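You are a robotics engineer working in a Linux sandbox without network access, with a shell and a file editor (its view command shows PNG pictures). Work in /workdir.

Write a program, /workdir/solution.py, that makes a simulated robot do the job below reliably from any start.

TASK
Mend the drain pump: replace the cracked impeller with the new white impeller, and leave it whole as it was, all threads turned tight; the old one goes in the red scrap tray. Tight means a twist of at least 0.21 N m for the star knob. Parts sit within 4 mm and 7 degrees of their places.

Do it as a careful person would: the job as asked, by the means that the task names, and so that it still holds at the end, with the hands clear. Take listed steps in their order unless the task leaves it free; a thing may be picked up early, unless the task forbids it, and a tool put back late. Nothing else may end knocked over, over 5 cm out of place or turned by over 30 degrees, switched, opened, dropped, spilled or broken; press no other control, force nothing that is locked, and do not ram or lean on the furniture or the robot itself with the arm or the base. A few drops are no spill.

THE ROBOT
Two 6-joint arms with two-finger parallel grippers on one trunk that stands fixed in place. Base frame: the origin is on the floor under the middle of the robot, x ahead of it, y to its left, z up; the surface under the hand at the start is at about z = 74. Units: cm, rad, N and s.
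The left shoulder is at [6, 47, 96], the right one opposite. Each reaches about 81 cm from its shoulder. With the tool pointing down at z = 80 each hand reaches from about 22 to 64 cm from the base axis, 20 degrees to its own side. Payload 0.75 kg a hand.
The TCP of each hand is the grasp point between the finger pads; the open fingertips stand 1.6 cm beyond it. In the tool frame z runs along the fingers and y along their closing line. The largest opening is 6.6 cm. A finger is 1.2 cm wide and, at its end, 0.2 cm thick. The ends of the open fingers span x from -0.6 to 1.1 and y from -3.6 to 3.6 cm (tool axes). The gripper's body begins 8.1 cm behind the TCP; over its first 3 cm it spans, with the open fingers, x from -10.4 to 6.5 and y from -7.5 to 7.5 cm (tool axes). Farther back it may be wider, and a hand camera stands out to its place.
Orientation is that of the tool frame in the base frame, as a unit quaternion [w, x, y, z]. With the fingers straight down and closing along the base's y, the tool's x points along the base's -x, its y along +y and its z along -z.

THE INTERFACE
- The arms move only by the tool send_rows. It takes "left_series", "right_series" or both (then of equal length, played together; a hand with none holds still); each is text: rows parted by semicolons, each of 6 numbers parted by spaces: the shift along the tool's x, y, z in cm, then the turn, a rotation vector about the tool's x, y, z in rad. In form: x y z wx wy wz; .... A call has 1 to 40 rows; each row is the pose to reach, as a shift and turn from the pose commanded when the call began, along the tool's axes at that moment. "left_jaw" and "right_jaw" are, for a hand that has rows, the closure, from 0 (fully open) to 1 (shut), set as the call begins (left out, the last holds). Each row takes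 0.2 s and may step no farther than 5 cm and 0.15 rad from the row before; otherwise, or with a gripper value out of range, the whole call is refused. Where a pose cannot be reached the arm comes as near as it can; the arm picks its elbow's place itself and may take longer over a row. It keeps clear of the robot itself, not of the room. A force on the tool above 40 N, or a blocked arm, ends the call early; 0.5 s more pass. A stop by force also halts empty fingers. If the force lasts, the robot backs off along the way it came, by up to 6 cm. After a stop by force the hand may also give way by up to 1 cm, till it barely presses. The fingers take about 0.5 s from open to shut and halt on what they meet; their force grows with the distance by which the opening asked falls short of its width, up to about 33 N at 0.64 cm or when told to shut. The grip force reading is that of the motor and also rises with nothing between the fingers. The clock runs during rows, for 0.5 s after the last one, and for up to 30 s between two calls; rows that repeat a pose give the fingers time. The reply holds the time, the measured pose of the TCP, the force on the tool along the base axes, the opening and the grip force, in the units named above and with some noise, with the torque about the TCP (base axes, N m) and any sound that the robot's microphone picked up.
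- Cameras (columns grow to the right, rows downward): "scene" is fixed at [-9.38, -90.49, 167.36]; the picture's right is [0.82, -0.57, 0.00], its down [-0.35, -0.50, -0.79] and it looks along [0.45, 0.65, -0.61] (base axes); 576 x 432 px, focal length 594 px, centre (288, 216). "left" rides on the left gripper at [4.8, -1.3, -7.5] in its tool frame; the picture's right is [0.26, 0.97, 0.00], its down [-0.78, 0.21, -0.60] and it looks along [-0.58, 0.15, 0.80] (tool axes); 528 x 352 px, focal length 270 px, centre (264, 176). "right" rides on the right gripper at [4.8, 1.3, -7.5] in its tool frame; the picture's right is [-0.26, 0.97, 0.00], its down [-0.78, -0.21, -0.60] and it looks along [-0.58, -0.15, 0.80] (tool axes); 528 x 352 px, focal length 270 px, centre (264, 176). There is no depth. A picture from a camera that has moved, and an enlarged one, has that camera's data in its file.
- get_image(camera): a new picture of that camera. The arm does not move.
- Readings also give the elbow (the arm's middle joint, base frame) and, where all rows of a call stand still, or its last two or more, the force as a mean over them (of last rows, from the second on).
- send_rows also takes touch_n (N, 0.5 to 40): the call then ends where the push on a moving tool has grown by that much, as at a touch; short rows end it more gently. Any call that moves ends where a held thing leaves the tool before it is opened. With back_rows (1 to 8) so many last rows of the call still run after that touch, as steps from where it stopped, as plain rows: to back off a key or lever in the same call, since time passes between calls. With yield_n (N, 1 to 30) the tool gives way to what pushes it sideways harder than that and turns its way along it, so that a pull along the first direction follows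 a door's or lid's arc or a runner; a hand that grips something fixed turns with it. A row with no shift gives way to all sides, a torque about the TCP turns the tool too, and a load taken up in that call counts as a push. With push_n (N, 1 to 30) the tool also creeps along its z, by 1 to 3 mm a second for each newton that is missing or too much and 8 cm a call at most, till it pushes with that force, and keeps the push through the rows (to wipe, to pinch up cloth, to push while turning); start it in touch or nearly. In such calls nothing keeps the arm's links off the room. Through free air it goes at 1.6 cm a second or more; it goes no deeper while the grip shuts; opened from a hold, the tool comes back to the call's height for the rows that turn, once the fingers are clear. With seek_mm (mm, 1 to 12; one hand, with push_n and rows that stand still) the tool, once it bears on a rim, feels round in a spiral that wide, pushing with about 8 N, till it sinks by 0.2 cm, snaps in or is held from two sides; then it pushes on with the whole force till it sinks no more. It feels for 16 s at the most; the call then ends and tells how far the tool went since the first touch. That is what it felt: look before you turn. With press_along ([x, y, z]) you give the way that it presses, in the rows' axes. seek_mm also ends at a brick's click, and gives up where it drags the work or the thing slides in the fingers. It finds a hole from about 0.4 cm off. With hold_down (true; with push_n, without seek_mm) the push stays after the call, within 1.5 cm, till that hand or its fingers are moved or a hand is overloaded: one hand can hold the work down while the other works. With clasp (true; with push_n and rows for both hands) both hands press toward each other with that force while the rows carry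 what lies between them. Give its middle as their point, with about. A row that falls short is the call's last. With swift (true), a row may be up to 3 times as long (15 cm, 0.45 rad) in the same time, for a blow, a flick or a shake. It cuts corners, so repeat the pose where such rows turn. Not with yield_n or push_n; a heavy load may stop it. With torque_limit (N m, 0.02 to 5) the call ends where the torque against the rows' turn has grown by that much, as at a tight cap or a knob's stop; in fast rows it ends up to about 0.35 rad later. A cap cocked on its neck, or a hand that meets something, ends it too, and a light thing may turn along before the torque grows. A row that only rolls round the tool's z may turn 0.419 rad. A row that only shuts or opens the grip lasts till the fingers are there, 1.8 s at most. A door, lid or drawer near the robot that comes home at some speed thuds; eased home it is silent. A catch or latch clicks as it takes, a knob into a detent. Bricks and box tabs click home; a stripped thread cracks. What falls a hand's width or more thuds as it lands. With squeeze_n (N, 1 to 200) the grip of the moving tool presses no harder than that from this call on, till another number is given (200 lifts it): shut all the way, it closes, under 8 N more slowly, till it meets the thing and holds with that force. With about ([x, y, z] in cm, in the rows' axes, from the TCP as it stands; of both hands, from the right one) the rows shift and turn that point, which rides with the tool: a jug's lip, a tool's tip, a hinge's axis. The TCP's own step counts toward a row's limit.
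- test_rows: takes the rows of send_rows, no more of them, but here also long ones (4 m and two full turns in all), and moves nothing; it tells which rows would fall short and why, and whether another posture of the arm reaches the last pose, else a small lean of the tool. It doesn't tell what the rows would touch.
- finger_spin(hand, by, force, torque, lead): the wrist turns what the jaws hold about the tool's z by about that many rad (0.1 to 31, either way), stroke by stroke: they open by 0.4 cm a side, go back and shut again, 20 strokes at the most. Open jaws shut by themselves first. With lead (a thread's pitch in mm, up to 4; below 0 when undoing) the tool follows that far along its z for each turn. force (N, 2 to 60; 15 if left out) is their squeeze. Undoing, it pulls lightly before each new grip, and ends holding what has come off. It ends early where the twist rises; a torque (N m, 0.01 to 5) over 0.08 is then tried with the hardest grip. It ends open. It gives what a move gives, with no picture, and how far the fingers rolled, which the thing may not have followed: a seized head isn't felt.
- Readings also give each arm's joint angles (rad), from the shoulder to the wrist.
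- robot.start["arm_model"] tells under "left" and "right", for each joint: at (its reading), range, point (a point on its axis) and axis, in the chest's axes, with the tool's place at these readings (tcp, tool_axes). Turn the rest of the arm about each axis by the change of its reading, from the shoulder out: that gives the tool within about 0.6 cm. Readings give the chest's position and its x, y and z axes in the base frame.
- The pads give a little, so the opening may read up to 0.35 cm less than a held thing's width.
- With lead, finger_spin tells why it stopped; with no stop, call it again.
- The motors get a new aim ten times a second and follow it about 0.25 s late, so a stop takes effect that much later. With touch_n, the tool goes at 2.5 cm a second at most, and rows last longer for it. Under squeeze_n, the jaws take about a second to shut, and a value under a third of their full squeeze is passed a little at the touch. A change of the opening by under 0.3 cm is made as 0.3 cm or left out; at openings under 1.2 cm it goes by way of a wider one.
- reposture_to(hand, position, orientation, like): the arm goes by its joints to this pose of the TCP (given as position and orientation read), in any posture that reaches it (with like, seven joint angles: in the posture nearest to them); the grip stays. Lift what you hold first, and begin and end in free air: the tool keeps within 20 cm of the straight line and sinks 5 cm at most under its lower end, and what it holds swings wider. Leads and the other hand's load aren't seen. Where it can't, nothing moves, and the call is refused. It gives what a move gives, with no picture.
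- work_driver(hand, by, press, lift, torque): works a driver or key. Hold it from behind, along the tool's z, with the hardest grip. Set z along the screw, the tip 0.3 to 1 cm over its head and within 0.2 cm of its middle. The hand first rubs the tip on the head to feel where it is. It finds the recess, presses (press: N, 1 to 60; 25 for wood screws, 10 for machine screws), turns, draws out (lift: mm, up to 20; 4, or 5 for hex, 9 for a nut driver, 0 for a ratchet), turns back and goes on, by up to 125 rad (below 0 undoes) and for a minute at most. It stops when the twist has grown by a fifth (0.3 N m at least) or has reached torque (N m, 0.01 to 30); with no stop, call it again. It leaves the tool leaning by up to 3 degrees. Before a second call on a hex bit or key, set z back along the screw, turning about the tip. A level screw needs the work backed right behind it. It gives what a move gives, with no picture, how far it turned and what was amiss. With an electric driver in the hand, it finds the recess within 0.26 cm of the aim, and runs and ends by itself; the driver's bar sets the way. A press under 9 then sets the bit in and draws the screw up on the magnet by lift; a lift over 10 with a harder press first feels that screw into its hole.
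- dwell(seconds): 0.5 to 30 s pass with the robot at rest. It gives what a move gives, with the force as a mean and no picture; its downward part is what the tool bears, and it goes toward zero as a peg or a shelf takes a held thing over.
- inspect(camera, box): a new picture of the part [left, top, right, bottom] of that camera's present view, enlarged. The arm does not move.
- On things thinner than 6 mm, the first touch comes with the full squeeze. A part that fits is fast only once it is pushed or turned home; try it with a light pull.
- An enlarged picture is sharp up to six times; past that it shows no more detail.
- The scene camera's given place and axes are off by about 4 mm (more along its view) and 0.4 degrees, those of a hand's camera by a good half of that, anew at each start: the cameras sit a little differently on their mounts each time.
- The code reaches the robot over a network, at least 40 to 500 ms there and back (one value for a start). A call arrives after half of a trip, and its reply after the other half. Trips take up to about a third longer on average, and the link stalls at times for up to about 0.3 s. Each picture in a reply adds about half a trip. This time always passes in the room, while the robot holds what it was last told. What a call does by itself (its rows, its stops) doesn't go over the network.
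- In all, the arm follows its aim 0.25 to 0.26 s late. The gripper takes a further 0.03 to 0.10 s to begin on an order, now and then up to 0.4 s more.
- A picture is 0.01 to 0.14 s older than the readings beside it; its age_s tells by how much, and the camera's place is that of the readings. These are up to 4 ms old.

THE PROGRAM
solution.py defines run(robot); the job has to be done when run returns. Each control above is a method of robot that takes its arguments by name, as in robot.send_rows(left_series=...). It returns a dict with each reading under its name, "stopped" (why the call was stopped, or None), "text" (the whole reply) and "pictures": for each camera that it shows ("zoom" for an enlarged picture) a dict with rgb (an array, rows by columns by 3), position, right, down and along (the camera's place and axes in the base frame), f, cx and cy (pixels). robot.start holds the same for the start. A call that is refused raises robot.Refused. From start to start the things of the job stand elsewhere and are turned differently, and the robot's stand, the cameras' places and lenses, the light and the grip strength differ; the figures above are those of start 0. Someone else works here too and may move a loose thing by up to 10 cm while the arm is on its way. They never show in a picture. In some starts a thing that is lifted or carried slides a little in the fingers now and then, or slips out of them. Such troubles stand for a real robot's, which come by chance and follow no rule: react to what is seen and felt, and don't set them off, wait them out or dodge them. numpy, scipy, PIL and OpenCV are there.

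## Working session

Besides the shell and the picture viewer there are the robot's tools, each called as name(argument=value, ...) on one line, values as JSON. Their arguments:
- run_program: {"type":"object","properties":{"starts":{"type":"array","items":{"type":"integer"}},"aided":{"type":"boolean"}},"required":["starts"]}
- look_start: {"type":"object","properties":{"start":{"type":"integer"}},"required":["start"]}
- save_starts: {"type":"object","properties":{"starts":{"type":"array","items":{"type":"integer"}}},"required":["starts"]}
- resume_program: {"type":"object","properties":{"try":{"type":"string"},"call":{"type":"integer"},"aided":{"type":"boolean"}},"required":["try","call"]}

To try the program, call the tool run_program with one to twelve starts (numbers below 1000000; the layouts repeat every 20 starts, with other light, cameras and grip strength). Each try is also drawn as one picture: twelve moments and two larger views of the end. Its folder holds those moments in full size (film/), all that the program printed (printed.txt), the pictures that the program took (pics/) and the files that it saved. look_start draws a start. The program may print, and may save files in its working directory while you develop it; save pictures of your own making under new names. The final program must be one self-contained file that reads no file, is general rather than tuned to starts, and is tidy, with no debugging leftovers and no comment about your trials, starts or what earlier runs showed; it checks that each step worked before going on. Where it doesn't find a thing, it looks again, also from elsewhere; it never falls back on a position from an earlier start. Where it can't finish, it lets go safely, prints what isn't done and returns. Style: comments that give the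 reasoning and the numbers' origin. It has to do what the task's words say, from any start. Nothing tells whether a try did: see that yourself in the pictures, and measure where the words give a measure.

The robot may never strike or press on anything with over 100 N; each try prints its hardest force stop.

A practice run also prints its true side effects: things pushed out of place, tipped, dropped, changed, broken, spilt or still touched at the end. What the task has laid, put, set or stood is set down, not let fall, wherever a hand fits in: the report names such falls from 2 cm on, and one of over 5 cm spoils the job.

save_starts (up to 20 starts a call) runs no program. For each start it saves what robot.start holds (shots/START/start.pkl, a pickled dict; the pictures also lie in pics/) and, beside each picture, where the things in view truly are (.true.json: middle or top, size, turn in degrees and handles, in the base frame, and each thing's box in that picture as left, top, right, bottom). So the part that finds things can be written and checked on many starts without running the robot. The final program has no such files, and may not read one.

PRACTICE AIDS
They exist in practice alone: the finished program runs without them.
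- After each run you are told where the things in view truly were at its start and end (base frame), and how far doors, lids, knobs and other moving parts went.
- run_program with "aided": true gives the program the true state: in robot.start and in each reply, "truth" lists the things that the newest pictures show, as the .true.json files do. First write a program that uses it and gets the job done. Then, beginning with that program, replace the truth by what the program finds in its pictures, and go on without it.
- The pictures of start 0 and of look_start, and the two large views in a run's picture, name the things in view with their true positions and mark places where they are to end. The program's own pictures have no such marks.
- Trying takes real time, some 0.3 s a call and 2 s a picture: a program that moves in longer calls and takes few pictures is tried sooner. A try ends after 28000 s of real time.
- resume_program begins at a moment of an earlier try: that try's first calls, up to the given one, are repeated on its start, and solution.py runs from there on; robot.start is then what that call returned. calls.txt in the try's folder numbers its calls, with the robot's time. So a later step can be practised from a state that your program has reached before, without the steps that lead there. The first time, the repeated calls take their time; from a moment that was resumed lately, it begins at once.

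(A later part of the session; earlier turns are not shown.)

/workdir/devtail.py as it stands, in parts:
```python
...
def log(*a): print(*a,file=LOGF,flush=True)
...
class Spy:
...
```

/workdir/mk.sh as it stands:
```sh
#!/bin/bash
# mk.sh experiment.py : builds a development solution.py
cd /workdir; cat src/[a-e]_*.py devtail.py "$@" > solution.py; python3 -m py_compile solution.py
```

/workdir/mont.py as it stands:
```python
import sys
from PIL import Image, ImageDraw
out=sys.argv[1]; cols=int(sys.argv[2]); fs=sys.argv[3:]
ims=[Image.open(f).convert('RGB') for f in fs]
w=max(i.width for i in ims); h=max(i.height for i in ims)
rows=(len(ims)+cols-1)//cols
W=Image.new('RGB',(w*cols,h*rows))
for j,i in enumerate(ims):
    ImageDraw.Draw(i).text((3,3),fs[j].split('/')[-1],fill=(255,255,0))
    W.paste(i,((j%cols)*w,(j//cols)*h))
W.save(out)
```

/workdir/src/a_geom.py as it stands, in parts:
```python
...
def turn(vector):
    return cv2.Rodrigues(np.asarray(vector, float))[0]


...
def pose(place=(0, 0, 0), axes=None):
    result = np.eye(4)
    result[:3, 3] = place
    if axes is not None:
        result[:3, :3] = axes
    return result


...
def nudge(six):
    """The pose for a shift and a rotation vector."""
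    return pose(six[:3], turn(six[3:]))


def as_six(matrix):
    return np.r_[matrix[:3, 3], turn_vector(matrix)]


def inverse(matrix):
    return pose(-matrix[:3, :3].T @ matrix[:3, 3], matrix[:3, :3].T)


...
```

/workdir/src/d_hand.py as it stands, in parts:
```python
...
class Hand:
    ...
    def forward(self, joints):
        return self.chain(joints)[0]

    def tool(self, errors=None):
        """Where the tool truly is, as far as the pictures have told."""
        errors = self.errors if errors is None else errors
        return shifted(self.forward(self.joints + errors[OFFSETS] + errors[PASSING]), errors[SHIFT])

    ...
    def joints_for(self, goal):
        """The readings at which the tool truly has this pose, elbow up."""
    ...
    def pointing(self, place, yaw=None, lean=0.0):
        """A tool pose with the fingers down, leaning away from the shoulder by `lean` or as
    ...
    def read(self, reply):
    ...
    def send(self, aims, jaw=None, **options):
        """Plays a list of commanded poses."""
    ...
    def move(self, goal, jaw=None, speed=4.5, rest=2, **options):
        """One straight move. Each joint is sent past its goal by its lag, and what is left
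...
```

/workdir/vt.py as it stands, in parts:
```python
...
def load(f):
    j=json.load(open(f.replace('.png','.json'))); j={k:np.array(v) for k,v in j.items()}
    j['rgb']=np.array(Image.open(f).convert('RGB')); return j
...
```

```bash
cd /workdir && rm -f items.pkl && ls runs/008_start14 runs/007_start14 runs/007_start14/film && cat runs/008_start14/calls.txt | head -20 && python3 - <<'E'
import pickle
s=pickle.load(open('shots/0/start.pkl','rb'))
print(s.keys()); print(s['arm_model']['right']); print(s['text'])
E
cat shots/0/pics/*scene.true.json | head -c 3000
```

```text
runs/007_start14:
calls.txt
d001_at.png
d002_spin.png
d003_spin.png
d004_spin.png
d005_lift.png
d006_lift.png
film
film.png
jl.pkl
log.txt
pics
printed.txt
solution.py

runs/007_start14/film:
00_0s.png
01_11s.png
02_30s.png
03_43s.png
04_67s.png
05_80s.png
06_103s.png
07_116s.png
08_137s.png
09_153s.png
10_183s.png
11_199s.png

runs/008_start14:
calls.txt
film
film.png
log.txt
pics
printed.txt
solution.py
1 4.2 s send_rows
2 5.8 s send_rows
3 7.3 s send_rows
4 8.9 s send_rows
5 10.5 s send_rows
6 12.1 s send_rows
7 13.7 s send_rows
8 15.3 s send_rows
9 16.9 s send_rows
10 18.5 s send_rows
11 20.1 s send_rows
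12 21.7 s send_rows
13 23.3 s send_rows
14 24.9 s send_rows
15 26.4 s send_rows
16 28.0 s send_rows
17 29.6 s send_rows
18 31.2 s send_rows
19 32.9 s send_rows
20 34.5 s send_rows
dict_keys(['stopped', 'text', 'time', 'left_position', 'left_orientation', 'left_force', 'left_moment', 'left_finger_gap', 'left_gripper_force', 'left_joint angles', 'left_elbow', 'right_position', 'right_orientation', 'right_force', 'right_moment', 'right_finger_gap', 'right_gripper_force', 'right_joint angles', 'right_elbow', 'chest position', 'chest axes', 'pictures', 'arm_model'])
{'at': [1.04528, 0.18012, 0.0, 1.309, 0.0007, 1.67482, 1.03969], 'range': [[-3.05433, 3.05433], [-1.81514, 1.22173], [0.0, 0.0], [0.03491, 3.10669], [-3.05433, 3.05433], [-1.8326, 2.19911], [-3.05433, 3.05433]], 'point': [[6.0, -47.0, -4.8], [6.0, -47.0, 0.0], [6.0, -47.0, 0.0], [11.63, -37.28, 28.45], [21.63, -20.04, 30.08], [26.63, -11.42, 30.9], [26.51, -11.62, 20.43]], 'axis': [[0.0, 0.0, 1.0], [-0.8651, 0.5017, 0.0], [0.0, 0.0, 0.0], [-0.8651, 0.5017, 0.0], [0.5, 0.8622, 0.0816], [-0.8651, 0.5016, 0.0006], [-0.0117, -0.019, -0.9998]], 'slides': [False, False, False, False, False, False, False], 'tcp': [26.41, -11.8, 10.93], 'tool_axes': [[-0.9999, -0.0048, 0.011], [-0.005, 0.9998, -0.0189], [-0.0109, -0.019, -0.9998]]}
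time: 0.0
left_position: [33.13, 12.3, 102.89]
left_orientation: [-0.007, 0.002, 1.0, 0.01]
left_force: [1.1, 0.3, -1.0]
left_moment: [0.01, 0.0, -0.02]
left_finger_gap: 6.59
left_gripper_force: 0.2
left_joint angles: [0.908, 0.298, 0.0, 1.274, 0.0, 1.592, 0.902]
left_elbow: [14.9, 35.6, 122.91]
right_position: [26.43, -11.79, 106.92]
right_orientation: [-0.005, -0.003, 1.0, -0.01]
right_force: [0.8, -0.2, -0.2]
right_moment: [0.01, -0.02, 0.04]
right_finger_gap: 6.59
right_gripper_force: 0.0
right_joint angles: [1.045, 0.18, 0.0, 1.309, 0.0, 1.676, 1.04]
right_elbow: [11.59, -37.3, 124.4]
chest position: [-0.0, 0.02, 96.0]
chest axes: [[1.0, 0.0, 0.0], [0.0, 1.0, 0.0], [0.0, 0.0, 1.0]]
{"time_s": 0.0, "things": [{"name": "pump motor", "centre": [49.0, -9.0, 77.5], "size": [15.0, 11.6, 7.0], "yaw": -90.0, "tilt": 0, "foot_top_z": [74.0, 81.0], "box": [254, 240, 332, 299]}, {"name": "pump housing", "centre": [47.6, -9.0, 82.6], "size": [13.4, 9.6, 6.6], "yaw": -90.0, "tilt": 0, "foot_top_z": [79.3, 85.9], "box": [267, 226, 314, 271]}, {"name": "white impeller", "centre": [50.6, -42.1, 75.8], "size": [3.8, 3.8, 2.0], "yaw": -54.0, "tilt": 0, "foot_top_z": [74.8, 76.8], "box": [388, 347, 409, 368]}, {"name": "star knob", "centre": [49.0, -3.3, 82.5], "size": [3.2, 3.1, 5.1], "yaw": -90.0, "tilt": 0, "foot_top_z": [80.0, 85.1], "box": [271, 216, 285, 240]}, {"name": "star knob", "centre": [49.0, -14.7, 82.5], "size": [3.2, 3.1, 5.1], "yaw": -90.0, "tilt": 0, "foot_top_z": [80.0, 85.1], "box": [301, 243, 316, 268]}, {"name": "scrap", "top": [53.0, 16.0, 74.4], "size": [12.4, 10.4], "yaw": -90.0}, {"name": "red scrap tray", "centre": [53.0, 16.0, 75.2], "size": [13.0, 11.0, 2.5], "yaw": -90.0, "tilt": 0, "foot_top_z": [74.0, 76.5], "box": [222, 185, 279, 229]}]}
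```

View /workdir/start0/pics/000_scene.png

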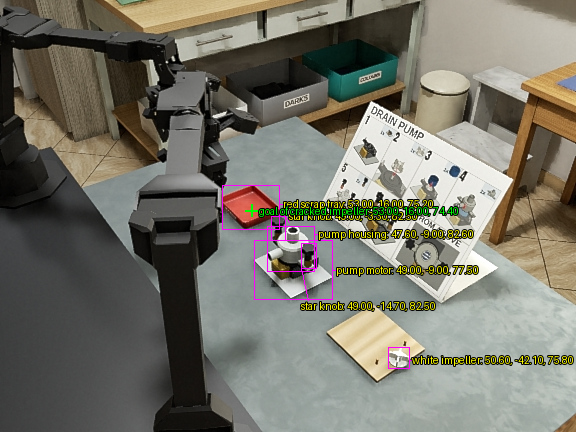

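```bash
cd /workdir && ls runs/002_start19/pics runs/003_start19/pics | grep png | head -80; cat runs/008_start14/log.txt | head -80
```

```text
000_left.png
000_right.png
000_scene.png
001_zoom.png
002_zoom.png
003_zoom.png
004_zoom.png
005_zoom.png
006_zoom.png
007_zoom.png
000_left.png
000_right.png
000_scene.png
002_right.png
004_right.png
008_right.png
010_right.png
012_right.png
015_right.png
017_right.png
021_right.png
023_right.png
far [ 0.297  0.932  0.711 -0.004  1.491 -0.005]
2   10 moved    8   -5   11 | cmd-q   -5    7  -12 | tau [0.97 1.92 1.6 ]
2   10 moved    4    3    3 | cmd-q   -9   14  -15 | tau [1.07 1.88 1.5 ]
2   10 moved    1   27  -12 | cmd-q  -10   -3   -3 | tau [0.86 1.18 0.79]
2   10 moved    0   -4    7 | cmd-q  -10   11  -10 | tau [0.88 1.11 0.72]
2  -10 moved    0   -5    0 | cmd-q  -10    6  -10 | tau [0.91 1.64 1.28]
2  -10 moved    2  -23    3 | cmd-q  -12   19  -13 | tau [-0.31 -0.27 -0.1 ]
2  -10 moved    0   -2   -5 | cmd-q  -12   11   -8 | tau [0.38 0.37 0.23]
2  -10 moved    0  -21   11 | cmd-q  -12   22  -19 | tau [1.12 1.99 1.63]
2  -10 moved    0   -7   -4 | cmd-q  -12   19  -15 | tau [0.37 1.61 1.65]
2  -10 moved    4  -12    0 | cmd-q  -16   21  -15 | tau [-0.89 -0.55 -0.09]
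2   30 moved    1   35   -7 | cmd-q  -17   16   -8 | tau [-0.35 -0.44 -0.32]
2  -30 moved   -1  -24    2 | cmd-q  -16   10  -10 | tau [-0.15  0.02  0.13]
2   20 moved    1   12    0 | cmd-q  -17   18  -10 | tau [-1.17 -1.3  -0.79]
1   -8 moved   -1    9   -7 | cmd-q  -24    9   -3 | tau [-0.02 -1.09 -1.24]
1   -8 moved   -2    3   -3 | cmd-q  -30    6    0 | tau [-0.75 -2.2  -2.07]
1   -8 moved   -9   -2    3 | cmd-q  -29    8   -3 | tau [-0.64 -1.91 -1.78]
1   -8 moved   -2   -5    9 | cmd-q  -35   13  -12 | tau [ 1.12  0.37 -0.27]
1    8 moved   -1   -3    3 | cmd-q  -26   16  -15 | tau [1.08 1.22 0.73]
1    8 moved    1    0   -7 | cmd-q  -19   16   -8 | tau [-0.21 -0.76 -0.75]
1    8 moved    0    1   -2 | cmd-q  -11   15   -6 | tau [-0.22 -0.61 -0.56]
1    8 moved    0    6   -1 | cmd-q   -3    9   -5 | tau [-0.75 -0.13  0.32]
1    8 moved   11   -7    5 | cmd-q   -6   16  -10 | tau [0.1  0.57 0.63]
1  -25 moved    0    5   -5 | cmd-q  -31   11   -5 | tau [ 0.35 -0.35 -0.65]
1   25 moved    0   10   -7 | cmd-q   -6    1    2 | tau [0.23 0.33 0.21]
1  -10 moved    0  -10    8 | cmd-q  -16   11   -6 | tau [-0.3  -0.56 -0.44]
4    5 moved    0    9    6 | cmd-q  -16    2   -7 | tau [1.05 1.22 0.76]
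4    5 moved    0    7   -6 | cmd-q  -16   -5    4 | tau [-0.37 -1.62 -1.61]
4    5 moved    0   -2    9 | cmd-q  -16   -3    0 | tau [0.91 1.03 0.61]
4   -5 moved   -2  -16    9 | cmd-q  -14   13  -14 | tau [1.03 1.56 1.16]
4   -5 moved    0    0   -7 | cmd-q  -14   13  -12 | tau [0.67 1.24 1.01]
4   -5 moved    2   -2   -9 | cmd-q  -16   15   -8 | tau [-0.9  -0.96 -0.54]
4   -5 moved    0   -1   -3 | cmd-q  -16   16  -10 | tau [-0.13 -0.43 -0.41]
4   15 moved    0   12   10 | cmd-q  -16    4   -5 | tau [0.4  0.45 0.27]
4  -15 moved   -2   -7   -9 | cmd-q  -14   11  -11 | tau [1.33 1.7  1.15]
mid [ 0.305  0.584  1.333 -0.012  1.216  0.006]
2   10 moved    0    4    3 | cmd-q  -16    4    0 | tau [ 0.52 -0.43 -0.61]
2   10 moved    0    8    0 | cmd-q  -16    6    0 | tau [-0.08 -1.29 -0.98]
2   10 moved    0   13   -1 | cmd-q  -16    3    1 | tau [-0.13 -1.27 -0.9 ]
2   10 moved   -1   10    0 | cmd-q  -15    3    1 | tau [-0.28 -1.51 -1.  ]
2  -10 moved    0   -2    3 | cmd-q  -15   -5   -2 | tau [ 1.24  0.48 -0.17]
2  -10 moved    0  -10    4 | cmd-q  -15   -5   -6 | tau [0.98 0.95 0.26]
2  -10 moved   -2  -12    0 | cmd-q  -13   -3   -6 | tau [0.96 1.02 0.36]
2  -10 moved    0  -11   -2 | cmd-q  -13   -2   -4 | tau [0.86 1.06 0.42]
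2  -10 moved    0   -2   -2 | cmd-q  -13  -10   -2 | tau [0.53 0.44 0.13]
2  -10 moved    0   -7   -5 | cmd-q  -13  -13    3 | tau [0.51 0.45 0.17]
2   30 moved    0    9    3 | cmd-q  -13    8    0 | tau [-0.68 -1.13 -0.56]
2  -30 moved   -2  -10   -3 | cmd-q  -11  -12    3 | tau [0.88 1.03 0.46]
2   20 moved    2    8   -3 | cmd-q  -13    0    6 | tau [-0.11 -0.3  -0.21]
1   -8 moved   -2    0    5 | cmd-q  -19    0    1 | tau [ 0.16 -0.72 -0.6 ]
1   -8 moved   -5    2   -2 | cmd-q  -22   -2    3 | tau [ 0.49 -0.53 -0.61]
1   -8 moved   -9    0    2 | cmd-q  -21   -2    1 | tau [ 0.02 -0.98 -0.74]
1   -8 moved   -9    0    0 | cmd-q  -20   -2    1 | tau [ 0.64 -0.12 -0.42]
1    8 moved    0    0   -4 | cmd-q  -12   -2    5 | tau [ 0.19 -0.87 -0.73]
1    8 moved    0    0    2 | cmd-q   -4   -2    3 | tau [ 0.22 -0.24 -0.26]
1    8 moved    0    0    0 | cmd-q    4   -2    3 | tau [-0.47 -0.78 -0.38]
1    8 moved    6    0    0 | cmd-q    6   -2    3 | tau [-0.46 -0.13  0.14]
1    8 moved   10    0    0 | cmd-q    4   -2    3 | tau [0.35 0.99 0.61]
1  -25 moved    0    0    2 | cmd-q  -21   -2    1 | tau [ 0.43 -0.65 -0.67]
1   25 moved    0    2    3 | cmd-q    4   -4   -2 | tau [-0.11  0.72  0.59]
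1  -10 moved    0    0   -2 | cmd-q   -6   -4    0 | tau [ 0.14 -0.09 -0.14]
4    5 moved    0    0    6 | cmd-q   -6   -4   -1 | tau [0.19 0.29 0.13]
4    5 moved    0    0    0 | cmd-q   -6   -4    4 | tau [-0.38 -0.61 -0.31]
4    5 moved    0    0    8 | cmd-q   -6   -4    1 | tau [0.13 0.4  0.23]
4   -5 moved    0    0   -7 | cmd-q   -6   -4    3 | tau [-0.18 -0.37 -0.2 ]
4   -5 moved    0    0    0 | cmd-q   -6   -4   -2 | tau [-0.37 -0.2   0.03]
4   -5 moved    0    0   -8 | cmd-q   -6   -4    1 | tau [-0.05 -0.17 -0.07]
4   -5 moved    0   -2   -5 | cmd-q   -6   -2    1 | tau [-0.27 -0.17  0.01]
4   15 moved    0    0   15 | cmd-q   -6   -2    1 | tau [-0.11 -0.25 -0.18]
4  -15 moved    0    0  -12 | cmd-q   -6   -2   -2 | tau [ 0.06 -0.04 -0.03]
```

```bash
cd /workdir && python3 mont.py m0.png 2 runs/002_start19/pics/00[1-6]_zoom.png && python3 -c "
from PIL import Image
print(Image.open('m0.png').size)"
```

```text
(1152, 1296)
```

View /workdir/m0.png

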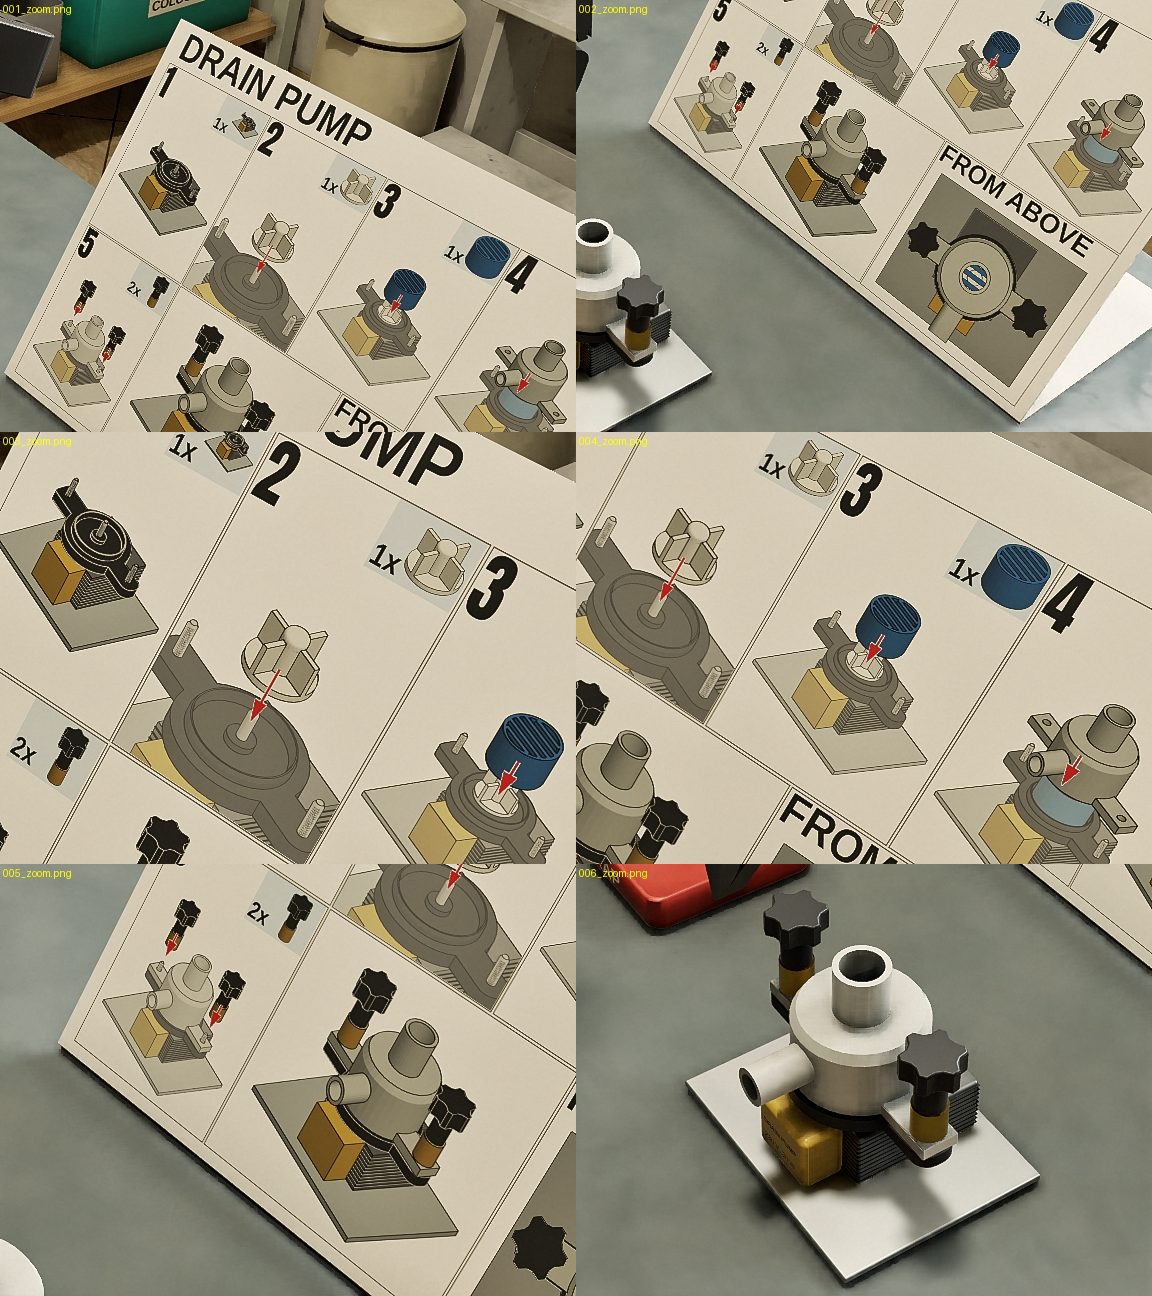

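```bash
cd /workdir && cat > exp3.py <<'E'
def run(robot):
    robot=Spy(robot); H=Hand(robot,'right')
    b=0.3
    f=lambda x:' '.join('%4d'%v for v in np.round(x*1000))
    def go(row,n=4):
        r=robot.send_rows(right_series=';'.join([' '.join('%.5f'%x for x in row)]*n)); H.read(r); H.aim=H.aim@nudge(np.array(row,float))
        qc=H.joints_for(H.aim)
        log(row,'q',f(H.joints),'| cmd-q',f(qc-H.joints),'| err',np.round(as_six(inverse(H.aim)@H.tool())*[1,1,1,1000,1000,1000],2),H.force)
    for r,name in ((57.5,'far'),):
        p=H.shoulder+[r*np.cos(b),r*np.sin(b),-9]
        H.move(H.pointing(p),rest=6)
        for i in range(6): go([0,0,0,0,0,0])
        for i in range(14): go([0,0,0.04,0,0,0])
        for i in range(14): go([0,0,0,0,0.002,0])
        for i in range(14): go([0.04,0,0,0,0,0])
        for i in range(14): go([0,0,0,0,0,0.0004])
E
./mk.sh exp3.py
```

```text
(no output)
```

run_program(starts=[14], aided=true)

```text
start 14: the program ran to its end; ended at 91 s after 63 calls; force stops 0; side effects: none; picture: runs/009_start14/film.png
truly, at the start (base frame, cm): pump motor middle [49.0, -9.0, 77.5], turned -90.0 degrees; pump housing middle [47.6, -9.0, 82.6], turned -90.0 degrees; white impeller middle [53.0, -30.5, 75.8], turned -90.0 degrees; star knob middle [49.0, -3.3, 82.5], turned -90.0 degrees; star knob middle [49.0, -14.7, 82.5], turned -90.0 degrees; scrap top [51.4, 20.8, 74.4], turned -78.0 degrees; red scrap tray middle [51.4, 20.8, 75.2], turned -78.0 degrees; spares board middle [53.0, -34.0, 75.1], turned -90.0 degrees
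truly, at the end (base frame, cm): pump motor middle [49.0, -9.0, 77.5], turned -90.0 degrees; pump housing middle [47.6, -9.0, 82.6], turned -90.0 degrees; white impeller middle [53.0, -30.5, 75.8], turned -90.0 degrees; star knob middle [49.0, -3.3, 82.5], turned -90.0 degrees; star knob middle [49.0, -14.7, 82.5], turned -90.0 degrees; scrap top [51.4, 20.8, 74.4], turned -78.0 degrees; spares board middle [53.0, -34.0, 75.1], turned -90.0 degrees; drain pump leaflet middle [77.9, -19.4, 87.3], turned -83.0 degrees; red scrap tray middle [51.4, 20.8, 75.2], turned -78.0 degrees
```

```bash
cd /workdir && cat runs/009_start14/log.txt | sed 's/  */ /g'
```

```text
[0, 0, 0, 0, 0, 0] q 298 929 717 10 1492 -3 | cmd-q -1 3 -6 -14 -1 -2 | err [ 0.11 0.34 -0. -13.75 3.4 2.25] [-6.7 -1.9 -0.6]
[0, 0, 0, 0, 0, 0] q 298 930 717 10 1492 -3 | cmd-q -1 2 -6 -14 -1 -2 | err [ 0.12 0.34 0.05 -13.75 4.4 2.25] [-6.9 -1.6 -1.2]
[0, 0, 0, 0, 0, 0] q 298 930 716 10 1492 -3 | cmd-q -1 2 -5 -14 -1 -2 | err [ 0.1 0.34 0.02 -13.75 3.4 2.25] [-6.7 -2.1 0.5]
[0, 0, 0, 0, 0, 0] q 298 930 716 10 1492 -3 | cmd-q -1 2 -5 -14 -1 -2 | err [ 0.1 0.34 0.02 -13.75 3.4 2.25] [-5.5 -1. -0.4]
[0, 0, 0, 0, 0, 0] q 298 930 716 10 1492 -3 | cmd-q -1 2 -5 -14 -1 -2 | err [ 0.1 0.34 0.02 -13.75 3.4 2.25] [-4.8 -1.3 -0.7]
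[0, 0, 0, 0, 0, 0] q 298 930 714 9 1492 -3 | cmd-q -1 2 -3 -13 -1 -2 | err [ 0.06 0.32 -0.04 -12.75 1.4 2.16] [-5.8 -1. 1.2]
[0, 0, 0.04, 0, 0, 0] q 298 934 710 9 1496 -3 | cmd-q -1 -2 2 -13 -6 -2 | err [ 0.08 0.32 0.03 -12.76 5.4 2.14] [-7.9 -1.4 -0.4]
[0, 0, 0.04, 0, 0, 0] q 298 934 709 9 1496 -3 | cmd-q -1 -2 4 -13 -7 -2 | err [ 0.06 0.32 -0.04 -12.76 4.4 2.14] [-7. -1.3 -0.7]
[0, 0, 0.04, 0, 0, 0] q 298 935 709 9 1496 -3 | cmd-q -1 -2 5 -13 -8 -2 | err [ 0.07 0.32 -0.02 -12.76 5.4 2.14] [-5.6 -1. -0.8]
[0, 0, 0.04, 0, 0, 0] q 298 935 707 9 1496 -3 | cmd-q -1 -2 8 -13 -9 -2 | err [ 0.03 0.32 -0.12 -12.76 3.4 2.13] [-6.1 -2. 0.4]
[0, 0, 0.04, 0, 0, 0] q 298 937 707 9 1492 -3 | cmd-q -1 -4 9 -13 -6 -2 | err [ -0.03 0.32 -0.04 -12.75 1.4 2.16] [0. 1.5 0.6]
[0, 0, 0.04, 0, 0, 0] q 298 937 707 9 1491 -3 | cmd-q -1 -4 10 -13 -7 -2 | err [ -0.05 0.32 -0.08 -12.74 0.4 2.17] [-3.2 -0.4 -1.1]
[0, 0, 0.04, 0, 0, 0] q 298 937 707 9 1489 -5 | cmd-q -1 -3 11 -13 -6 0 | err [ -0.09 0.32 -0.12 -12.74 -1.61 0.18] [-3.7 -2.1 0.7]
[0, 0, 0.04, 0, 0, 0] q 298 937 707 9 1489 -5 | cmd-q -1 -3 12 -13 -7 0 | err [ -0.09 0.32 -0.16 -12.74 -1.61 0.18] [-2.9 -1.4 0.2]
[0, 0, 0.04, 0, 0, 0] q 298 939 707 9 1487 -5 | cmd-q -1 -5 12 -13 -6 0 | err [ -0.12 0.32 -0.09 -12.74 -1.61 0.2 ] [-1.7 0.1 1.8]
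[0, 0, 0.04, 0, 0, 0] q 298 939 707 9 1487 -5 | cmd-q -1 -5 13 -13 -7 0 | err [ -0.12 0.32 -0.13 -12.74 -1.61 0.2 ] [-1.1 0.2 -0.3]
[0, 0, 0.04, 0, 0, 0] q 298 941 709 9 1487 -5 | cmd-q -1 -6 12 -13 -8 0 | err [ -0.05 0.32 0.01 -12.75 2.39 0.21] [-4.1 -1.4 1.1]
[0, 0, 0.04, 0, 0, 0] q 298 941 707 9 1487 -5 | cmd-q -1 -6 15 -13 -9 0 | err [ -0.1 0.32 -0.09 -12.74 0.39 0.21] [-4. -1.4 -0.1]
[0, 0, 0.04, 0, 0, 0] q 298 942 707 9 1487 -5 | cmd-q -1 -7 16 -13 -10 0 | err [ -0.09 0.32 -0.07 -12.75 1.39 0.21] [-3.8 -1.3 0.1]
[0, 0, 0.04, 0, 0, 0] q 298 944 707 9 1487 -5 | cmd-q -1 -9 17 -13 -11 0 | err [ -0.07 0.32 0. -12.75 3.39 0.21] [-6.9 -1.9 0.7]
[0, 0, 0, 0, 0.002, 0] q 298 944 707 9 1487 -5 | cmd-q -1 -6 12 -13 -7 0 | err [ -0.07 0.32 0. -12.75 1.39 0.2 ] [-6. -1.2 -0.3]
[0, 0, 0, 0, 0.002, 0] q 298 944 707 9 1487 -5 | cmd-q -1 -4 7 -13 -3 0 | err [ -0.07 0.32 0. -12.75 -0.61 0.19] [-5.5 -1.5 -0.6]
[0, 0, 0, 0, 0.002, 0] q 298 946 705 9 1487 -5 | cmd-q -1 -3 4 -13 2 0 | err [ -0.09 0.32 0.06 -12.75 -2.61 0.18] [-5. -1.8 0.5]
[0, 0, 0, 0, 0.002, 0] q 298 962 677 9 1513 -5 | cmd-q -1 -16 26 -13 -20 0 | err [ -0.04 0.32 0.14 -12.82 9.39 -0.03] [-3.5 0. -0.7]
[0, 0, 0, 0, 0.002, 0] q 298 962 675 9 1513 -5 | cmd-q -1 -14 23 -13 -15 0 | err [ -0.08 0.32 0.08 -12.81 5.39 -0.05] [-3.4 -0.9 -0.1]
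[0, 0, 0, 0, 0.002, 0] q 298 962 675 9 1513 -5 | cmd-q -1 -11 18 -13 -11 0 | err [ -0.08 0.32 0.08 -12.81 3.39 -0.06] [-3.4 -0.9 0.3]
[0, 0, 0, 0, 0.002, 0] q 298 962 675 9 1513 -5 | cmd-q -1 -8 13 -13 -6 0 | err [ -0.08 0.32 0.08 -12.81 1.39 -0.08] [-3. -1. 0.1]
[0, 0, 0, 0, 0.002, 0] q 297 963 677 9 1508 -5 | cmd-q 0 -6 5 -13 3 0 | err [ -0.13 0.26 0.2 -12.81 -2.61 0.95] [3.3 0.9 1.3]
[0, 0, 0, 0, 0.002, 0] q 297 963 677 9 1508 -5 | cmd-q 0 -3 0 -13 8 0 | err [ -0.13 0.26 0.2 -12.81 -4.61 0.94] [2. 0.4 0.6]
[0, 0, 0, 0, 0.002, 0] q 297 976 651 9 1536 -5 | cmd-q 0 -14 21 -13 -15 0 | err [ -0.01 0.27 0.17 -12.89 8.39 0.71] [-7.5 -1.5 -1.1]
[0, 0, 0, 0, 0.002, 0] q 297 976 651 9 1536 -5 | cmd-q 0 -11 15 -13 -11 0 | err [ -0.01 0.27 0.17 -12.89 6.39 0.7 ] [-6.8 -2.1 -0.6]
[0, 0, 0, 0, 0.002, 0] q 297 976 649 9 1536 -5 | cmd-q 0 -8 11 -13 -6 0 | err [ -0.05 0.27 0.11 -12.88 2.39 0.68] [-3.7 -1.6 0.7]
[0, 0, 0, 0, 0.002, 0] q 297 976 649 9 1536 -5 | cmd-q 0 -5 6 -13 -1 0 | err [ -0.06 0.27 0.11 -12.88 0.39 0.67] [-3.7 -1.2 0.9]
[0, 0, 0, 0, 0.002, 0] q 297 976 649 9 1536 -5 | cmd-q 0 -2 0 -13 4 0 | err [ -0.06 0.27 0.11 -12.88 -1.61 0.66] [-2.5 -0.6 1.2]
[0.04, 0, 0, 0, 0, 0] q 297 977 649 9 1536 -5 | cmd-q 0 -6 6 -13 1 0 | err [ -0.09 0.27 0.17 -12.89 -0.61 0.66] [-3.9 -1.3 -0.1]
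[0.04, 0, 0, 0, 0, 0] q 297 977 649 9 1536 -5 | cmd-q 0 -9 11 -13 -2 0 | err [ -0.13 0.27 0.17 -12.89 -0.61 0.66] [-2.5 -1.4 -0.1]
[0.04, 0, 0, 0, 0, 0] q 297 977 653 9 1539 -5 | cmd-q 0 -12 13 -13 -8 0 | err [ -0.02 0.27 0.29 -12.92 6.39 0.65] [-6.4 -1.8 0.2]
[0.04, 0, 0, 0, 0, 0] q 297 977 651 9 1536 -5 | cmd-q 0 -15 21 -13 -7 0 | err [ -0.16 0.27 0.23 -12.89 1.39 0.66] [3.5 1.1 0.2]
[0.04, 0, 0, 0, 0, 0] q 297 977 656 9 1536 -5 | cmd-q 0 -18 21 -13 -10 0 | err [ -0.1 0.27 0.38 -12.92 6.39 0.68] [5.2 1.1 0.7]
[0.04, 0, 0, 0, 0, 0] q 297 977 656 9 1536 -5 | cmd-q 0 -20 26 -13 -13 0 | err [ -0.14 0.27 0.38 -12.92 6.39 0.68] [ 3.9 0.7 -0.5]
[0.04, 0, 0, 0, 0, 0] q 297 979 668 9 1531 -5 | cmd-q 0 -25 20 -13 -10 0 | err [ -0. 0.27 0.85 -12.95 15.39 0.74] [ 7.1 1.6 -0.3]
[0.04, 0, 0, 0, 0, 0] q 297 979 674 9 1527 -5 | cmd-q 0 -28 19 -13 -9 0 | err [ 0.01 0.27 1.03 -12.96 17.39 0.79] [ 7.2 1.9 -0.4]
[0.04, 0, 0, 0, 0, 0] q 297 977 674 9 1527 -5 | cmd-q 0 -29 24 -13 -11 0 | err [ -0.05 0.27 0.92 -12.95 15.39 0.78] [ 6.5 2.2 -0.5]
[0.04, 0, 0, 0, 0, 0] q 297 977 684 9 1520 -5 | cmd-q 0 -31 19 -13 -7 0 | err [ -0.01 0.27 1.22 -12.96 18.39 0.85] [ 8. 3.3 -0.3]
[0.04, 0, 0, 0, 0, 0] q 297 977 686 9 1520 -5 | cmd-q 0 -34 23 -13 -9 0 | err [ -0.01 0.27 1.28 -12.97 20.39 0.86] [ 7.9 2.4 -0.2]
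[0.04, 0, 0, 0, 0, 0] q 297 977 686 9 1520 -5 | cmd-q 0 -37 28 -13 -12 0 | err [ -0.05 0.27 1.28 -12.97 20.39 0.86] [ 7.9 2.8 -1. ]
[0.04, 0, 0, 0, 0, 0] q 297 977 693 9 1515 -5 | cmd-q 0 -39 26 -13 -9 0 | err [ -0.03 0.27 1.48 -12.97 22.39 0.91] [7.5 2.1 0.1]
[0.04, 0, 0, 0, 0, 0] q 297 969 710 7 1506 -5 | cmd-q 0 -34 14 -11 -2 0 | err [ 0.05 0.23 1.53 -10.97 22.4 0.83] [ 9.8 2.3 -0.8]
[0, 0, 0, 0, 0, 0.0004] q 297 969 710 7 1506 -5 | cmd-q 0 -34 14 -11 -2 0 | err [ 0.05 0.23 1.53 -10.97 22.4 0.43] [ 8.7 3.1 -0.5]
[0, 0, 0, 0, 0, 0.0004] q 297 967 710 7 1506 -5 | cmd-q 0 -32 14 -11 -2 1 | err [ 0.03 0.23 1.42 -10.96 20.4 0.03] [ 7.6 2.2 -1.9]
[0, 0, 0, 0, 0, 0.0004] q 297 967 712 7 1506 -5 | cmd-q 0 -32 12 -11 -2 1 | err [ 0.08 0.23 1.48 -10.96 22.4 -0.37] [ 6.7 2.1 -0.9]
[0, 0, 0, 0, 0, 0.0004] q 297 967 712 7 1506 -5 | cmd-q 0 -32 12 -11 -2 1 | err [ 0.08 0.23 1.48 -10.95 22.41 -0.77] [ 7.1 2.1 -0.8]
[0, 0, 0, 0, 0, 0.0004] q 297 965 712 7 1506 -5 | cmd-q 0 -30 12 -11 -2 2 | err [ 0.06 0.23 1.36 -10.94 20.41 -1.17] [ 7.1 2. -0.5]
[0, 0, 0, 0, 0, 0.0004] q 297 965 712 7 1506 -5 | cmd-q 0 -30 12 -11 -2 2 | err [ 0.06 0.23 1.36 -10.94 20.41 -1.57] [ 5.6 3.4 -1.1]
[0, 0, 0, 0, 0, 0.0004] q 297 965 712 7 1506 -5 | cmd-q 0 -30 12 -11 -2 3 | err [ 0.06 0.23 1.36 -10.94 20.41 -1.97] [ 5.7 1.2 -1.3]
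[0, 0, 0, 0, 0, 0.0004] q 297 963 714 7 1506 -5 | cmd-q 0 -28 10 -11 -2 3 | err [ 0.08 0.23 1.3 -10.93 20.41 -2.37] [ 6.6 1.6 -1.5]
[0, 0, 0, 0, 0, 0.0004] q 297 963 714 7 1506 -5 | cmd-q 0 -28 10 -11 -2 3 | err [ 0.08 0.23 1.3 -10.93 20.42 -2.77] [ 6.5 1.9 -0.4]
[0, 0, 0, 0, 0, 0.0004] q 297 963 714 7 1506 -5 | cmd-q 0 -28 10 -11 -2 4 | err [ 0.08 0.23 1.3 -10.92 20.42 -3.17] [ 6.3 2.6 -0.4]
[0, 0, 0, 0, 0, 0.0004] q 297 962 714 7 1506 -5 | cmd-q 0 -27 10 -11 -2 4 | err [ 0.07 0.23 1.25 -10.92 19.42 -3.57] [ 6.3 2.5 -0.2]
[0, 0, 0, 0, 0, 0.0004] q 297 962 717 7 1504 -5 | cmd-q 0 -27 7 -11 0 5 | err [ 0.1 0.23 1.34 -10.91 20.42 -3.96] [ 9.6 2.9 -0.6]
[0, 0, 0, 0, 0, 0.0004] q 297 962 719 7 1506 -5 | cmd-q 0 -27 5 -11 -2 5 | err [ 0.19 0.23 1.39 -10.92 24.43 -4.36] [ 0.5 0. -1.7]
[0, 0, 0, 0, 0, 0.0004] q 297 960 719 7 1506 -5 | cmd-q 0 -25 5 -11 -2 5 | err [ 0.17 0.23 1.28 -10.91 22.43 -4.77] [ 0.5 -0.6 -2. ]
```

```bash
cd /workdir && cat > exp3.py <<'E'
def run(robot):
    robot=Spy(robot); H=Hand(robot,'right')
    b=0.3
    f=lambda x:' '.join('%4d'%v for v in np.round(x*1000))
    p=H.shoulder+[57.5*np.cos(b),57.5*np.sin(b),-9]
    G=H.pointing(p); q=Rotation.from_matrix(G[:3,:3]).as_quat()
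    log(robot.test_rows(right_series='-60 0 0 0 0 0')['text'])
    r=robot.reposture_to(hand='right',position=list(map(float,p)),orientation=[float(q[3])]+list(map(float,q[:3]))); H.read(r); H.aim=G
    qc=H.joints_for(G); log('after reposture',f(qc),'|',f(qc-H.joints),r['time'],r['right_position'],H.tool()[:3,3],p)
    log(robot.test_rows(right_series='-10 0 0 0 0 0')['text'])
    R=pose(axes=turn([0,0,0.035]))
    for j,steps in ((4,[0,0,3,3,3,3,-3,-3,-3,-3]),(1,[8,8,8,-8,-8,-8,-8,-8,-8,8,8,8,8]),(2,[8,8,8,8,-8,-8,-8,-8,-8,-8]),(3,[3,3,3,3,-3,-3,-3,-3,-3]),(0,[3,3,3,3,-3,-3,-3,-3,-3])):
        for s in steps:
            q0=H.joints.copy(); qc=qc.copy(); qc[j]+=s/1000; a=H.forward(qc)
            H.send([a@R,a,a@R,a,a,a])
            log(j,'%4d'%s,'moved',f((H.joints-q0)),'| cmd-q',f((qc-H.joints)))
E
./mk.sh exp3.py
```

```text
(no output)
```

run_program(starts=[14], aided=true)

```text
start 14: the program ran to its end; ended at 93 s after 54 calls; force stops 0; side effects: none; picture: runs/010_start14/film.png
truly, at the start (base frame, cm): pump motor middle [49.0, -9.0, 77.5], turned -90.0 degrees; pump housing middle [47.6, -9.0, 82.6], turned -90.0 degrees; white impeller middle [53.0, -30.5, 75.8], turned -90.0 degrees; star knob middle [49.0, -3.3, 82.5], turned -90.0 degrees; star knob middle [49.0, -14.7, 82.5], turned -90.0 degrees; scrap top [51.4, 20.8, 74.4], turned -78.0 degrees; red scrap tray middle [51.4, 20.8, 75.2], turned -78.0 degrees; spares board middle [53.0, -34.0, 75.1], turned -90.0 degrees
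truly, at the end (base frame, cm): pump motor middle [49.0, -9.0, 77.5], turned -90.0 degrees; pump housing middle [47.6, -9.0, 82.6], turned -90.0 degrees; white impeller middle [53.0, -30.5, 75.8], turned -90.0 degrees; star knob middle [49.0, -3.3, 82.5], turned -90.0 degrees; star knob middle [49.0, -14.7, 82.5], turned -90.0 degrees; scrap top [51.4, 20.8, 74.4], turned -78.0 degrees; spares board middle [53.0, -34.0, 75.1], turned -90.0 degrees; drain pump leaflet middle [77.9, -19.4, 87.3], turned -83.0 degrees; red scrap tray middle [51.4, 20.8, 75.2], turned -78.0 degrees
```

```bash
cd /workdir && cat runs/010_start14/log.txt | sed 's/  */ /g'
```

```text
 #1 test_rows {} right hand would fall short: row 1 (row 1: the arm is stretched; short by 42.7 cm and 0.0 rad; no clear posture reaches the last pose from here)
right hand would fall short: row 1 (row 1: the arm is stretched; short by 42.7 cm and 0.0 rad; no clear posture reaches the last pose from here)
after reposture 300 929 715 0 1498 -1 | 3 -8 -23 3 2 -13 1.6 [60.51, -30.4, 85.87] [ 60.476 -30.38 85.879] [ 60.932 -29.998 87. ]
 #3 test_rows {} right hand would fall short: row 1 (row 1: joint 2 at its end (1 is at the shoulder); short by 7.9 cm and 0.0 rad; no clear posture reaches the last pose from here)
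right hand would fall short: row 1 (row 1: joint 2 at its end (1 is at the shoulder); short by 7.9 cm and 0.0 rad; no clear posture reaches the last pose from here)
4 0 moved 0 5 -12 0 3 -7 | cmd-q 3 -13 -11 3 -1 -6
4 0 moved 1 0 0 0 0 5 | cmd-q 2 -13 -11 3 -1 -11
4 3 moved 0 2 5 1 -5 -5 | cmd-q 2 -15 -16 2 7 -6
4 3 moved 0 0 4 2 5 4 | cmd-q 2 -15 -20 0 5 -10
4 3 moved 0 4 -19 0 19 0 | cmd-q 2 -19 -1 0 -11 -10
4 3 moved 0 1 -2 0 -3 0 | cmd-q 2 -20 1 0 -5 -10
4 -3 moved 0 0 9 0 -11 -4 | cmd-q 2 -20 -8 0 3 -6
4 -3 moved 0 0 0 2 0 -2 | cmd-q 2 -20 -8 -2 0 -4
4 -3 moved 0 0 0 -2 4 4 | cmd-q 2 -20 -8 0 -7 -8
4 -3 moved 0 0 5 3 -11 -2 | cmd-q 2 -20 -13 -3 1 -6
1 8 moved 0 0 3 -1 -6 2 | cmd-q 2 -12 -16 -2 7 -8
1 8 moved 0 6 6 -2 -4 2 | cmd-q 2 -10 -22 0 11 -10
1 8 moved 0 8 0 0 -2 0 | cmd-q 2 -10 -22 0 13 -10
1 -8 moved 0 -1 -4 2 7 -6 | cmd-q 2 -17 -18 -2 6 -4
1 -8 moved 0 0 -5 -2 7 2 | cmd-q 2 -25 -13 0 -1 -6
1 -8 moved 0 0 -9 2 0 -3 | cmd-q 2 -33 -4 -2 -1 -3
1 -8 moved 0 -4 9 -2 -7 3 | cmd-q 2 -37 -13 0 6 -6
1 -8 moved 0 -5 -9 0 7 2 | cmd-q 2 -40 -4 0 -1 -8
1 -8 moved 0 -5 2 2 4 -2 | cmd-q 2 -43 -6 -2 -5 -6
1 8 moved 0 -2 0 0 1 0 | cmd-q 2 -33 -6 -2 -6 -6
1 8 moved 0 0 0 0 0 0 | cmd-q 2 -25 -6 -2 -6 -6
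1 8 moved 0 5 -12 0 9 0 | cmd-q 2 -22 6 -2 -15 -6
1 8 moved 2 5 8 0 -17 4 | cmd-q 0 -19 -2 -2 2 -10
2 8 moved 0 2 11 -4 1 -2 | cmd-q 0 -21 -5 2 1 -8
2 8 moved 0 0 5 2 -1 -2 | cmd-q 0 -21 -2 0 2 -6
2 8 moved 0 0 7 2 5 0 | cmd-q 0 -21 -1 -2 -3 -6
2 8 moved 0 0 12 -2 3 2 | cmd-q 0 -21 -5 0 -6 -8
2 -8 moved 0 0 -8 0 -3 2 | cmd-q 0 -21 -5 0 -3 -10
2 -8 moved 0 0 -4 2 2 -2 | cmd-q 0 -21 -9 -2 -5 -8
2 -8 moved 0 0 -10 0 0 -2 | cmd-q 0 -21 -7 -2 -5 -6
2 -8 moved 0 0 -16 0 7 4 | cmd-q 0 -21 1 -2 -12 -10
2 -8 moved 0 0 0 0 -7 -6 | cmd-q 0 -21 -7 -2 -5 -4
2 -8 moved 0 0 -2 -2 -7 2 | cmd-q 0 -21 -13 0 2 -6
3 3 moved 0 0 2 5 1 -3 | cmd-q 0 -21 -15 -2 1 -3
3 3 moved 0 7 -28 2 14 0 | cmd-q 0 -28 13 -1 -13 -3
3 3 moved 0 0 7 0 -7 5 | cmd-q 0 -28 6 2 -6 -8
3 3 moved 0 0 10 9 -7 0 | cmd-q 0 -28 -4 -4 1 -8
3 -3 moved 0 0 4 -6 2 -4 | cmd-q 0 -28 -8 -1 -1 -4
3 -3 moved 0 0 2 -5 -5 0 | cmd-q 0 -28 -10 1 4 -4
3 -3 moved 0 -2 -2 0 5 4 | cmd-q 0 -26 -8 -2 -1 -8
3 -3 moved 0 0 -4 -2 2 -4 | cmd-q 0 -26 -4 -3 -3 -4
3 -3 moved 0 0 0 -6 2 2 | cmd-q 0 -26 -4 0 -5 -6
0 3 moved 0 0 4 3 -7 2 | cmd-q 3 -26 -8 -3 2 -8
0 3 moved 2 0 -7 -2 5 3 | cmd-q 4 -26 -1 -1 -3 -11
0 3 moved 3 0 9 -1 -5 -1 | cmd-q 4 -26 -10 0 2 -10
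0 3 moved 4 0 0 1 5 -4 | cmd-q 3 -26 -10 -1 -3 -6
0 -3 moved 0 -1 -14 0 7 0 | cmd-q 0 -25 4 -1 -10 -6
0 -3 moved 0 1 3 0 -2 2 | cmd-q -3 -26 1 -1 -8 -8
0 -3 moved -2 0 -2 0 2 2 | cmd-q -4 -26 3 -1 -10 -10
0 -3 moved -2 0 2 0 -7 1 | cmd-q -5 -26 1 -1 -3 -11
0 -3 moved -3 0 0 0 7 -1 | cmd-q -5 -26 1 -1 -10 -10
```

```bash
cd /workdir && cat > exp3.py <<'E'
def run(robot):
    robot=Spy(robot); H=Hand(robot,'right')
    b=0.6
    f=lambda x:' '.join('%4d'%v for v in np.round(x*1000))
    for r,o in ((57.5,dict(yield_n=30)),(57.5,dict(touch_n=39)),(44,{}),(44,dict(yield_n=30))):
        p=H.shoulder+[r*np.cos(b),r*np.sin(b),-3]
        G=H.pointing(p); q=Rotation.from_matrix(G[:3,:3]).as_quat()
        rr=robot.reposture_to(hand='right',position=list(map(float,p)),orientation=[float(q[3])]+list(map(float,q[:3]))); H.read(rr); H.aim=G
        qc=H.joints_for(G); log(r,o,f(qc),'|',f(qc-H.joints))
        for j,steps in ((0,[0,8,8,8,-8,-8,-8,-8]),(4,[3,3,3,3,-3,-3,-3,-3])):
            for s in steps:
                q0=H.joints.copy(); qc=qc.copy(); qc[j]+=s/1000; a=H.forward(qc)
                H.send([a]*4,**o)
                log(j,'%4d'%s,'moved',f((H.joints-q0)),'| cmd-q',f((qc-H.joints)),H.reply['time'])
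E
./mk.sh exp3.py
```

```text
(no output)
```

run_program(starts=[14])

```text
start 14: the program ran to its end; ended at 94 s after 68 calls; force stops 0; side effects: none; picture: runs/011_start14/film.png
truly, at the start (base frame, cm): pump motor middle [49.0, -9.0, 77.5], turned -90.0 degrees; pump housing middle [47.6, -9.0, 82.6], turned -90.0 degrees; white impeller middle [53.0, -30.5, 75.8], turned -90.0 degrees; star knob middle [49.0, -3.3, 82.5], turned -90.0 degrees; star knob middle [49.0, -14.7, 82.5], turned -90.0 degrees; scrap top [51.4, 20.8, 74.4], turned -78.0 degrees; red scrap tray middle [51.4, 20.8, 75.2], turned -78.0 degrees; spares board middle [53.0, -34.0, 75.1], turned -90.0 degrees
truly, at the end (base frame, cm): pump motor middle [49.0, -9.0, 77.5], turned -90.0 degrees; pump housing middle [47.6, -9.0, 82.6], turned -90.0 degrees; white impeller middle [53.0, -30.5, 75.8], turned -90.0 degrees; star knob middle [49.0, -14.7, 82.5], turned -90.0 degrees; scrap top [51.4, 20.8, 74.4], turned -78.0 degrees; spares board middle [53.0, -34.0, 75.1], turned -90.0 degrees; red scrap tray middle [51.4, 20.8, 75.2], turned -78.0 degrees; drain pump leaflet middle [77.9, -19.4, 87.3], turned -83.0 degrees
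```

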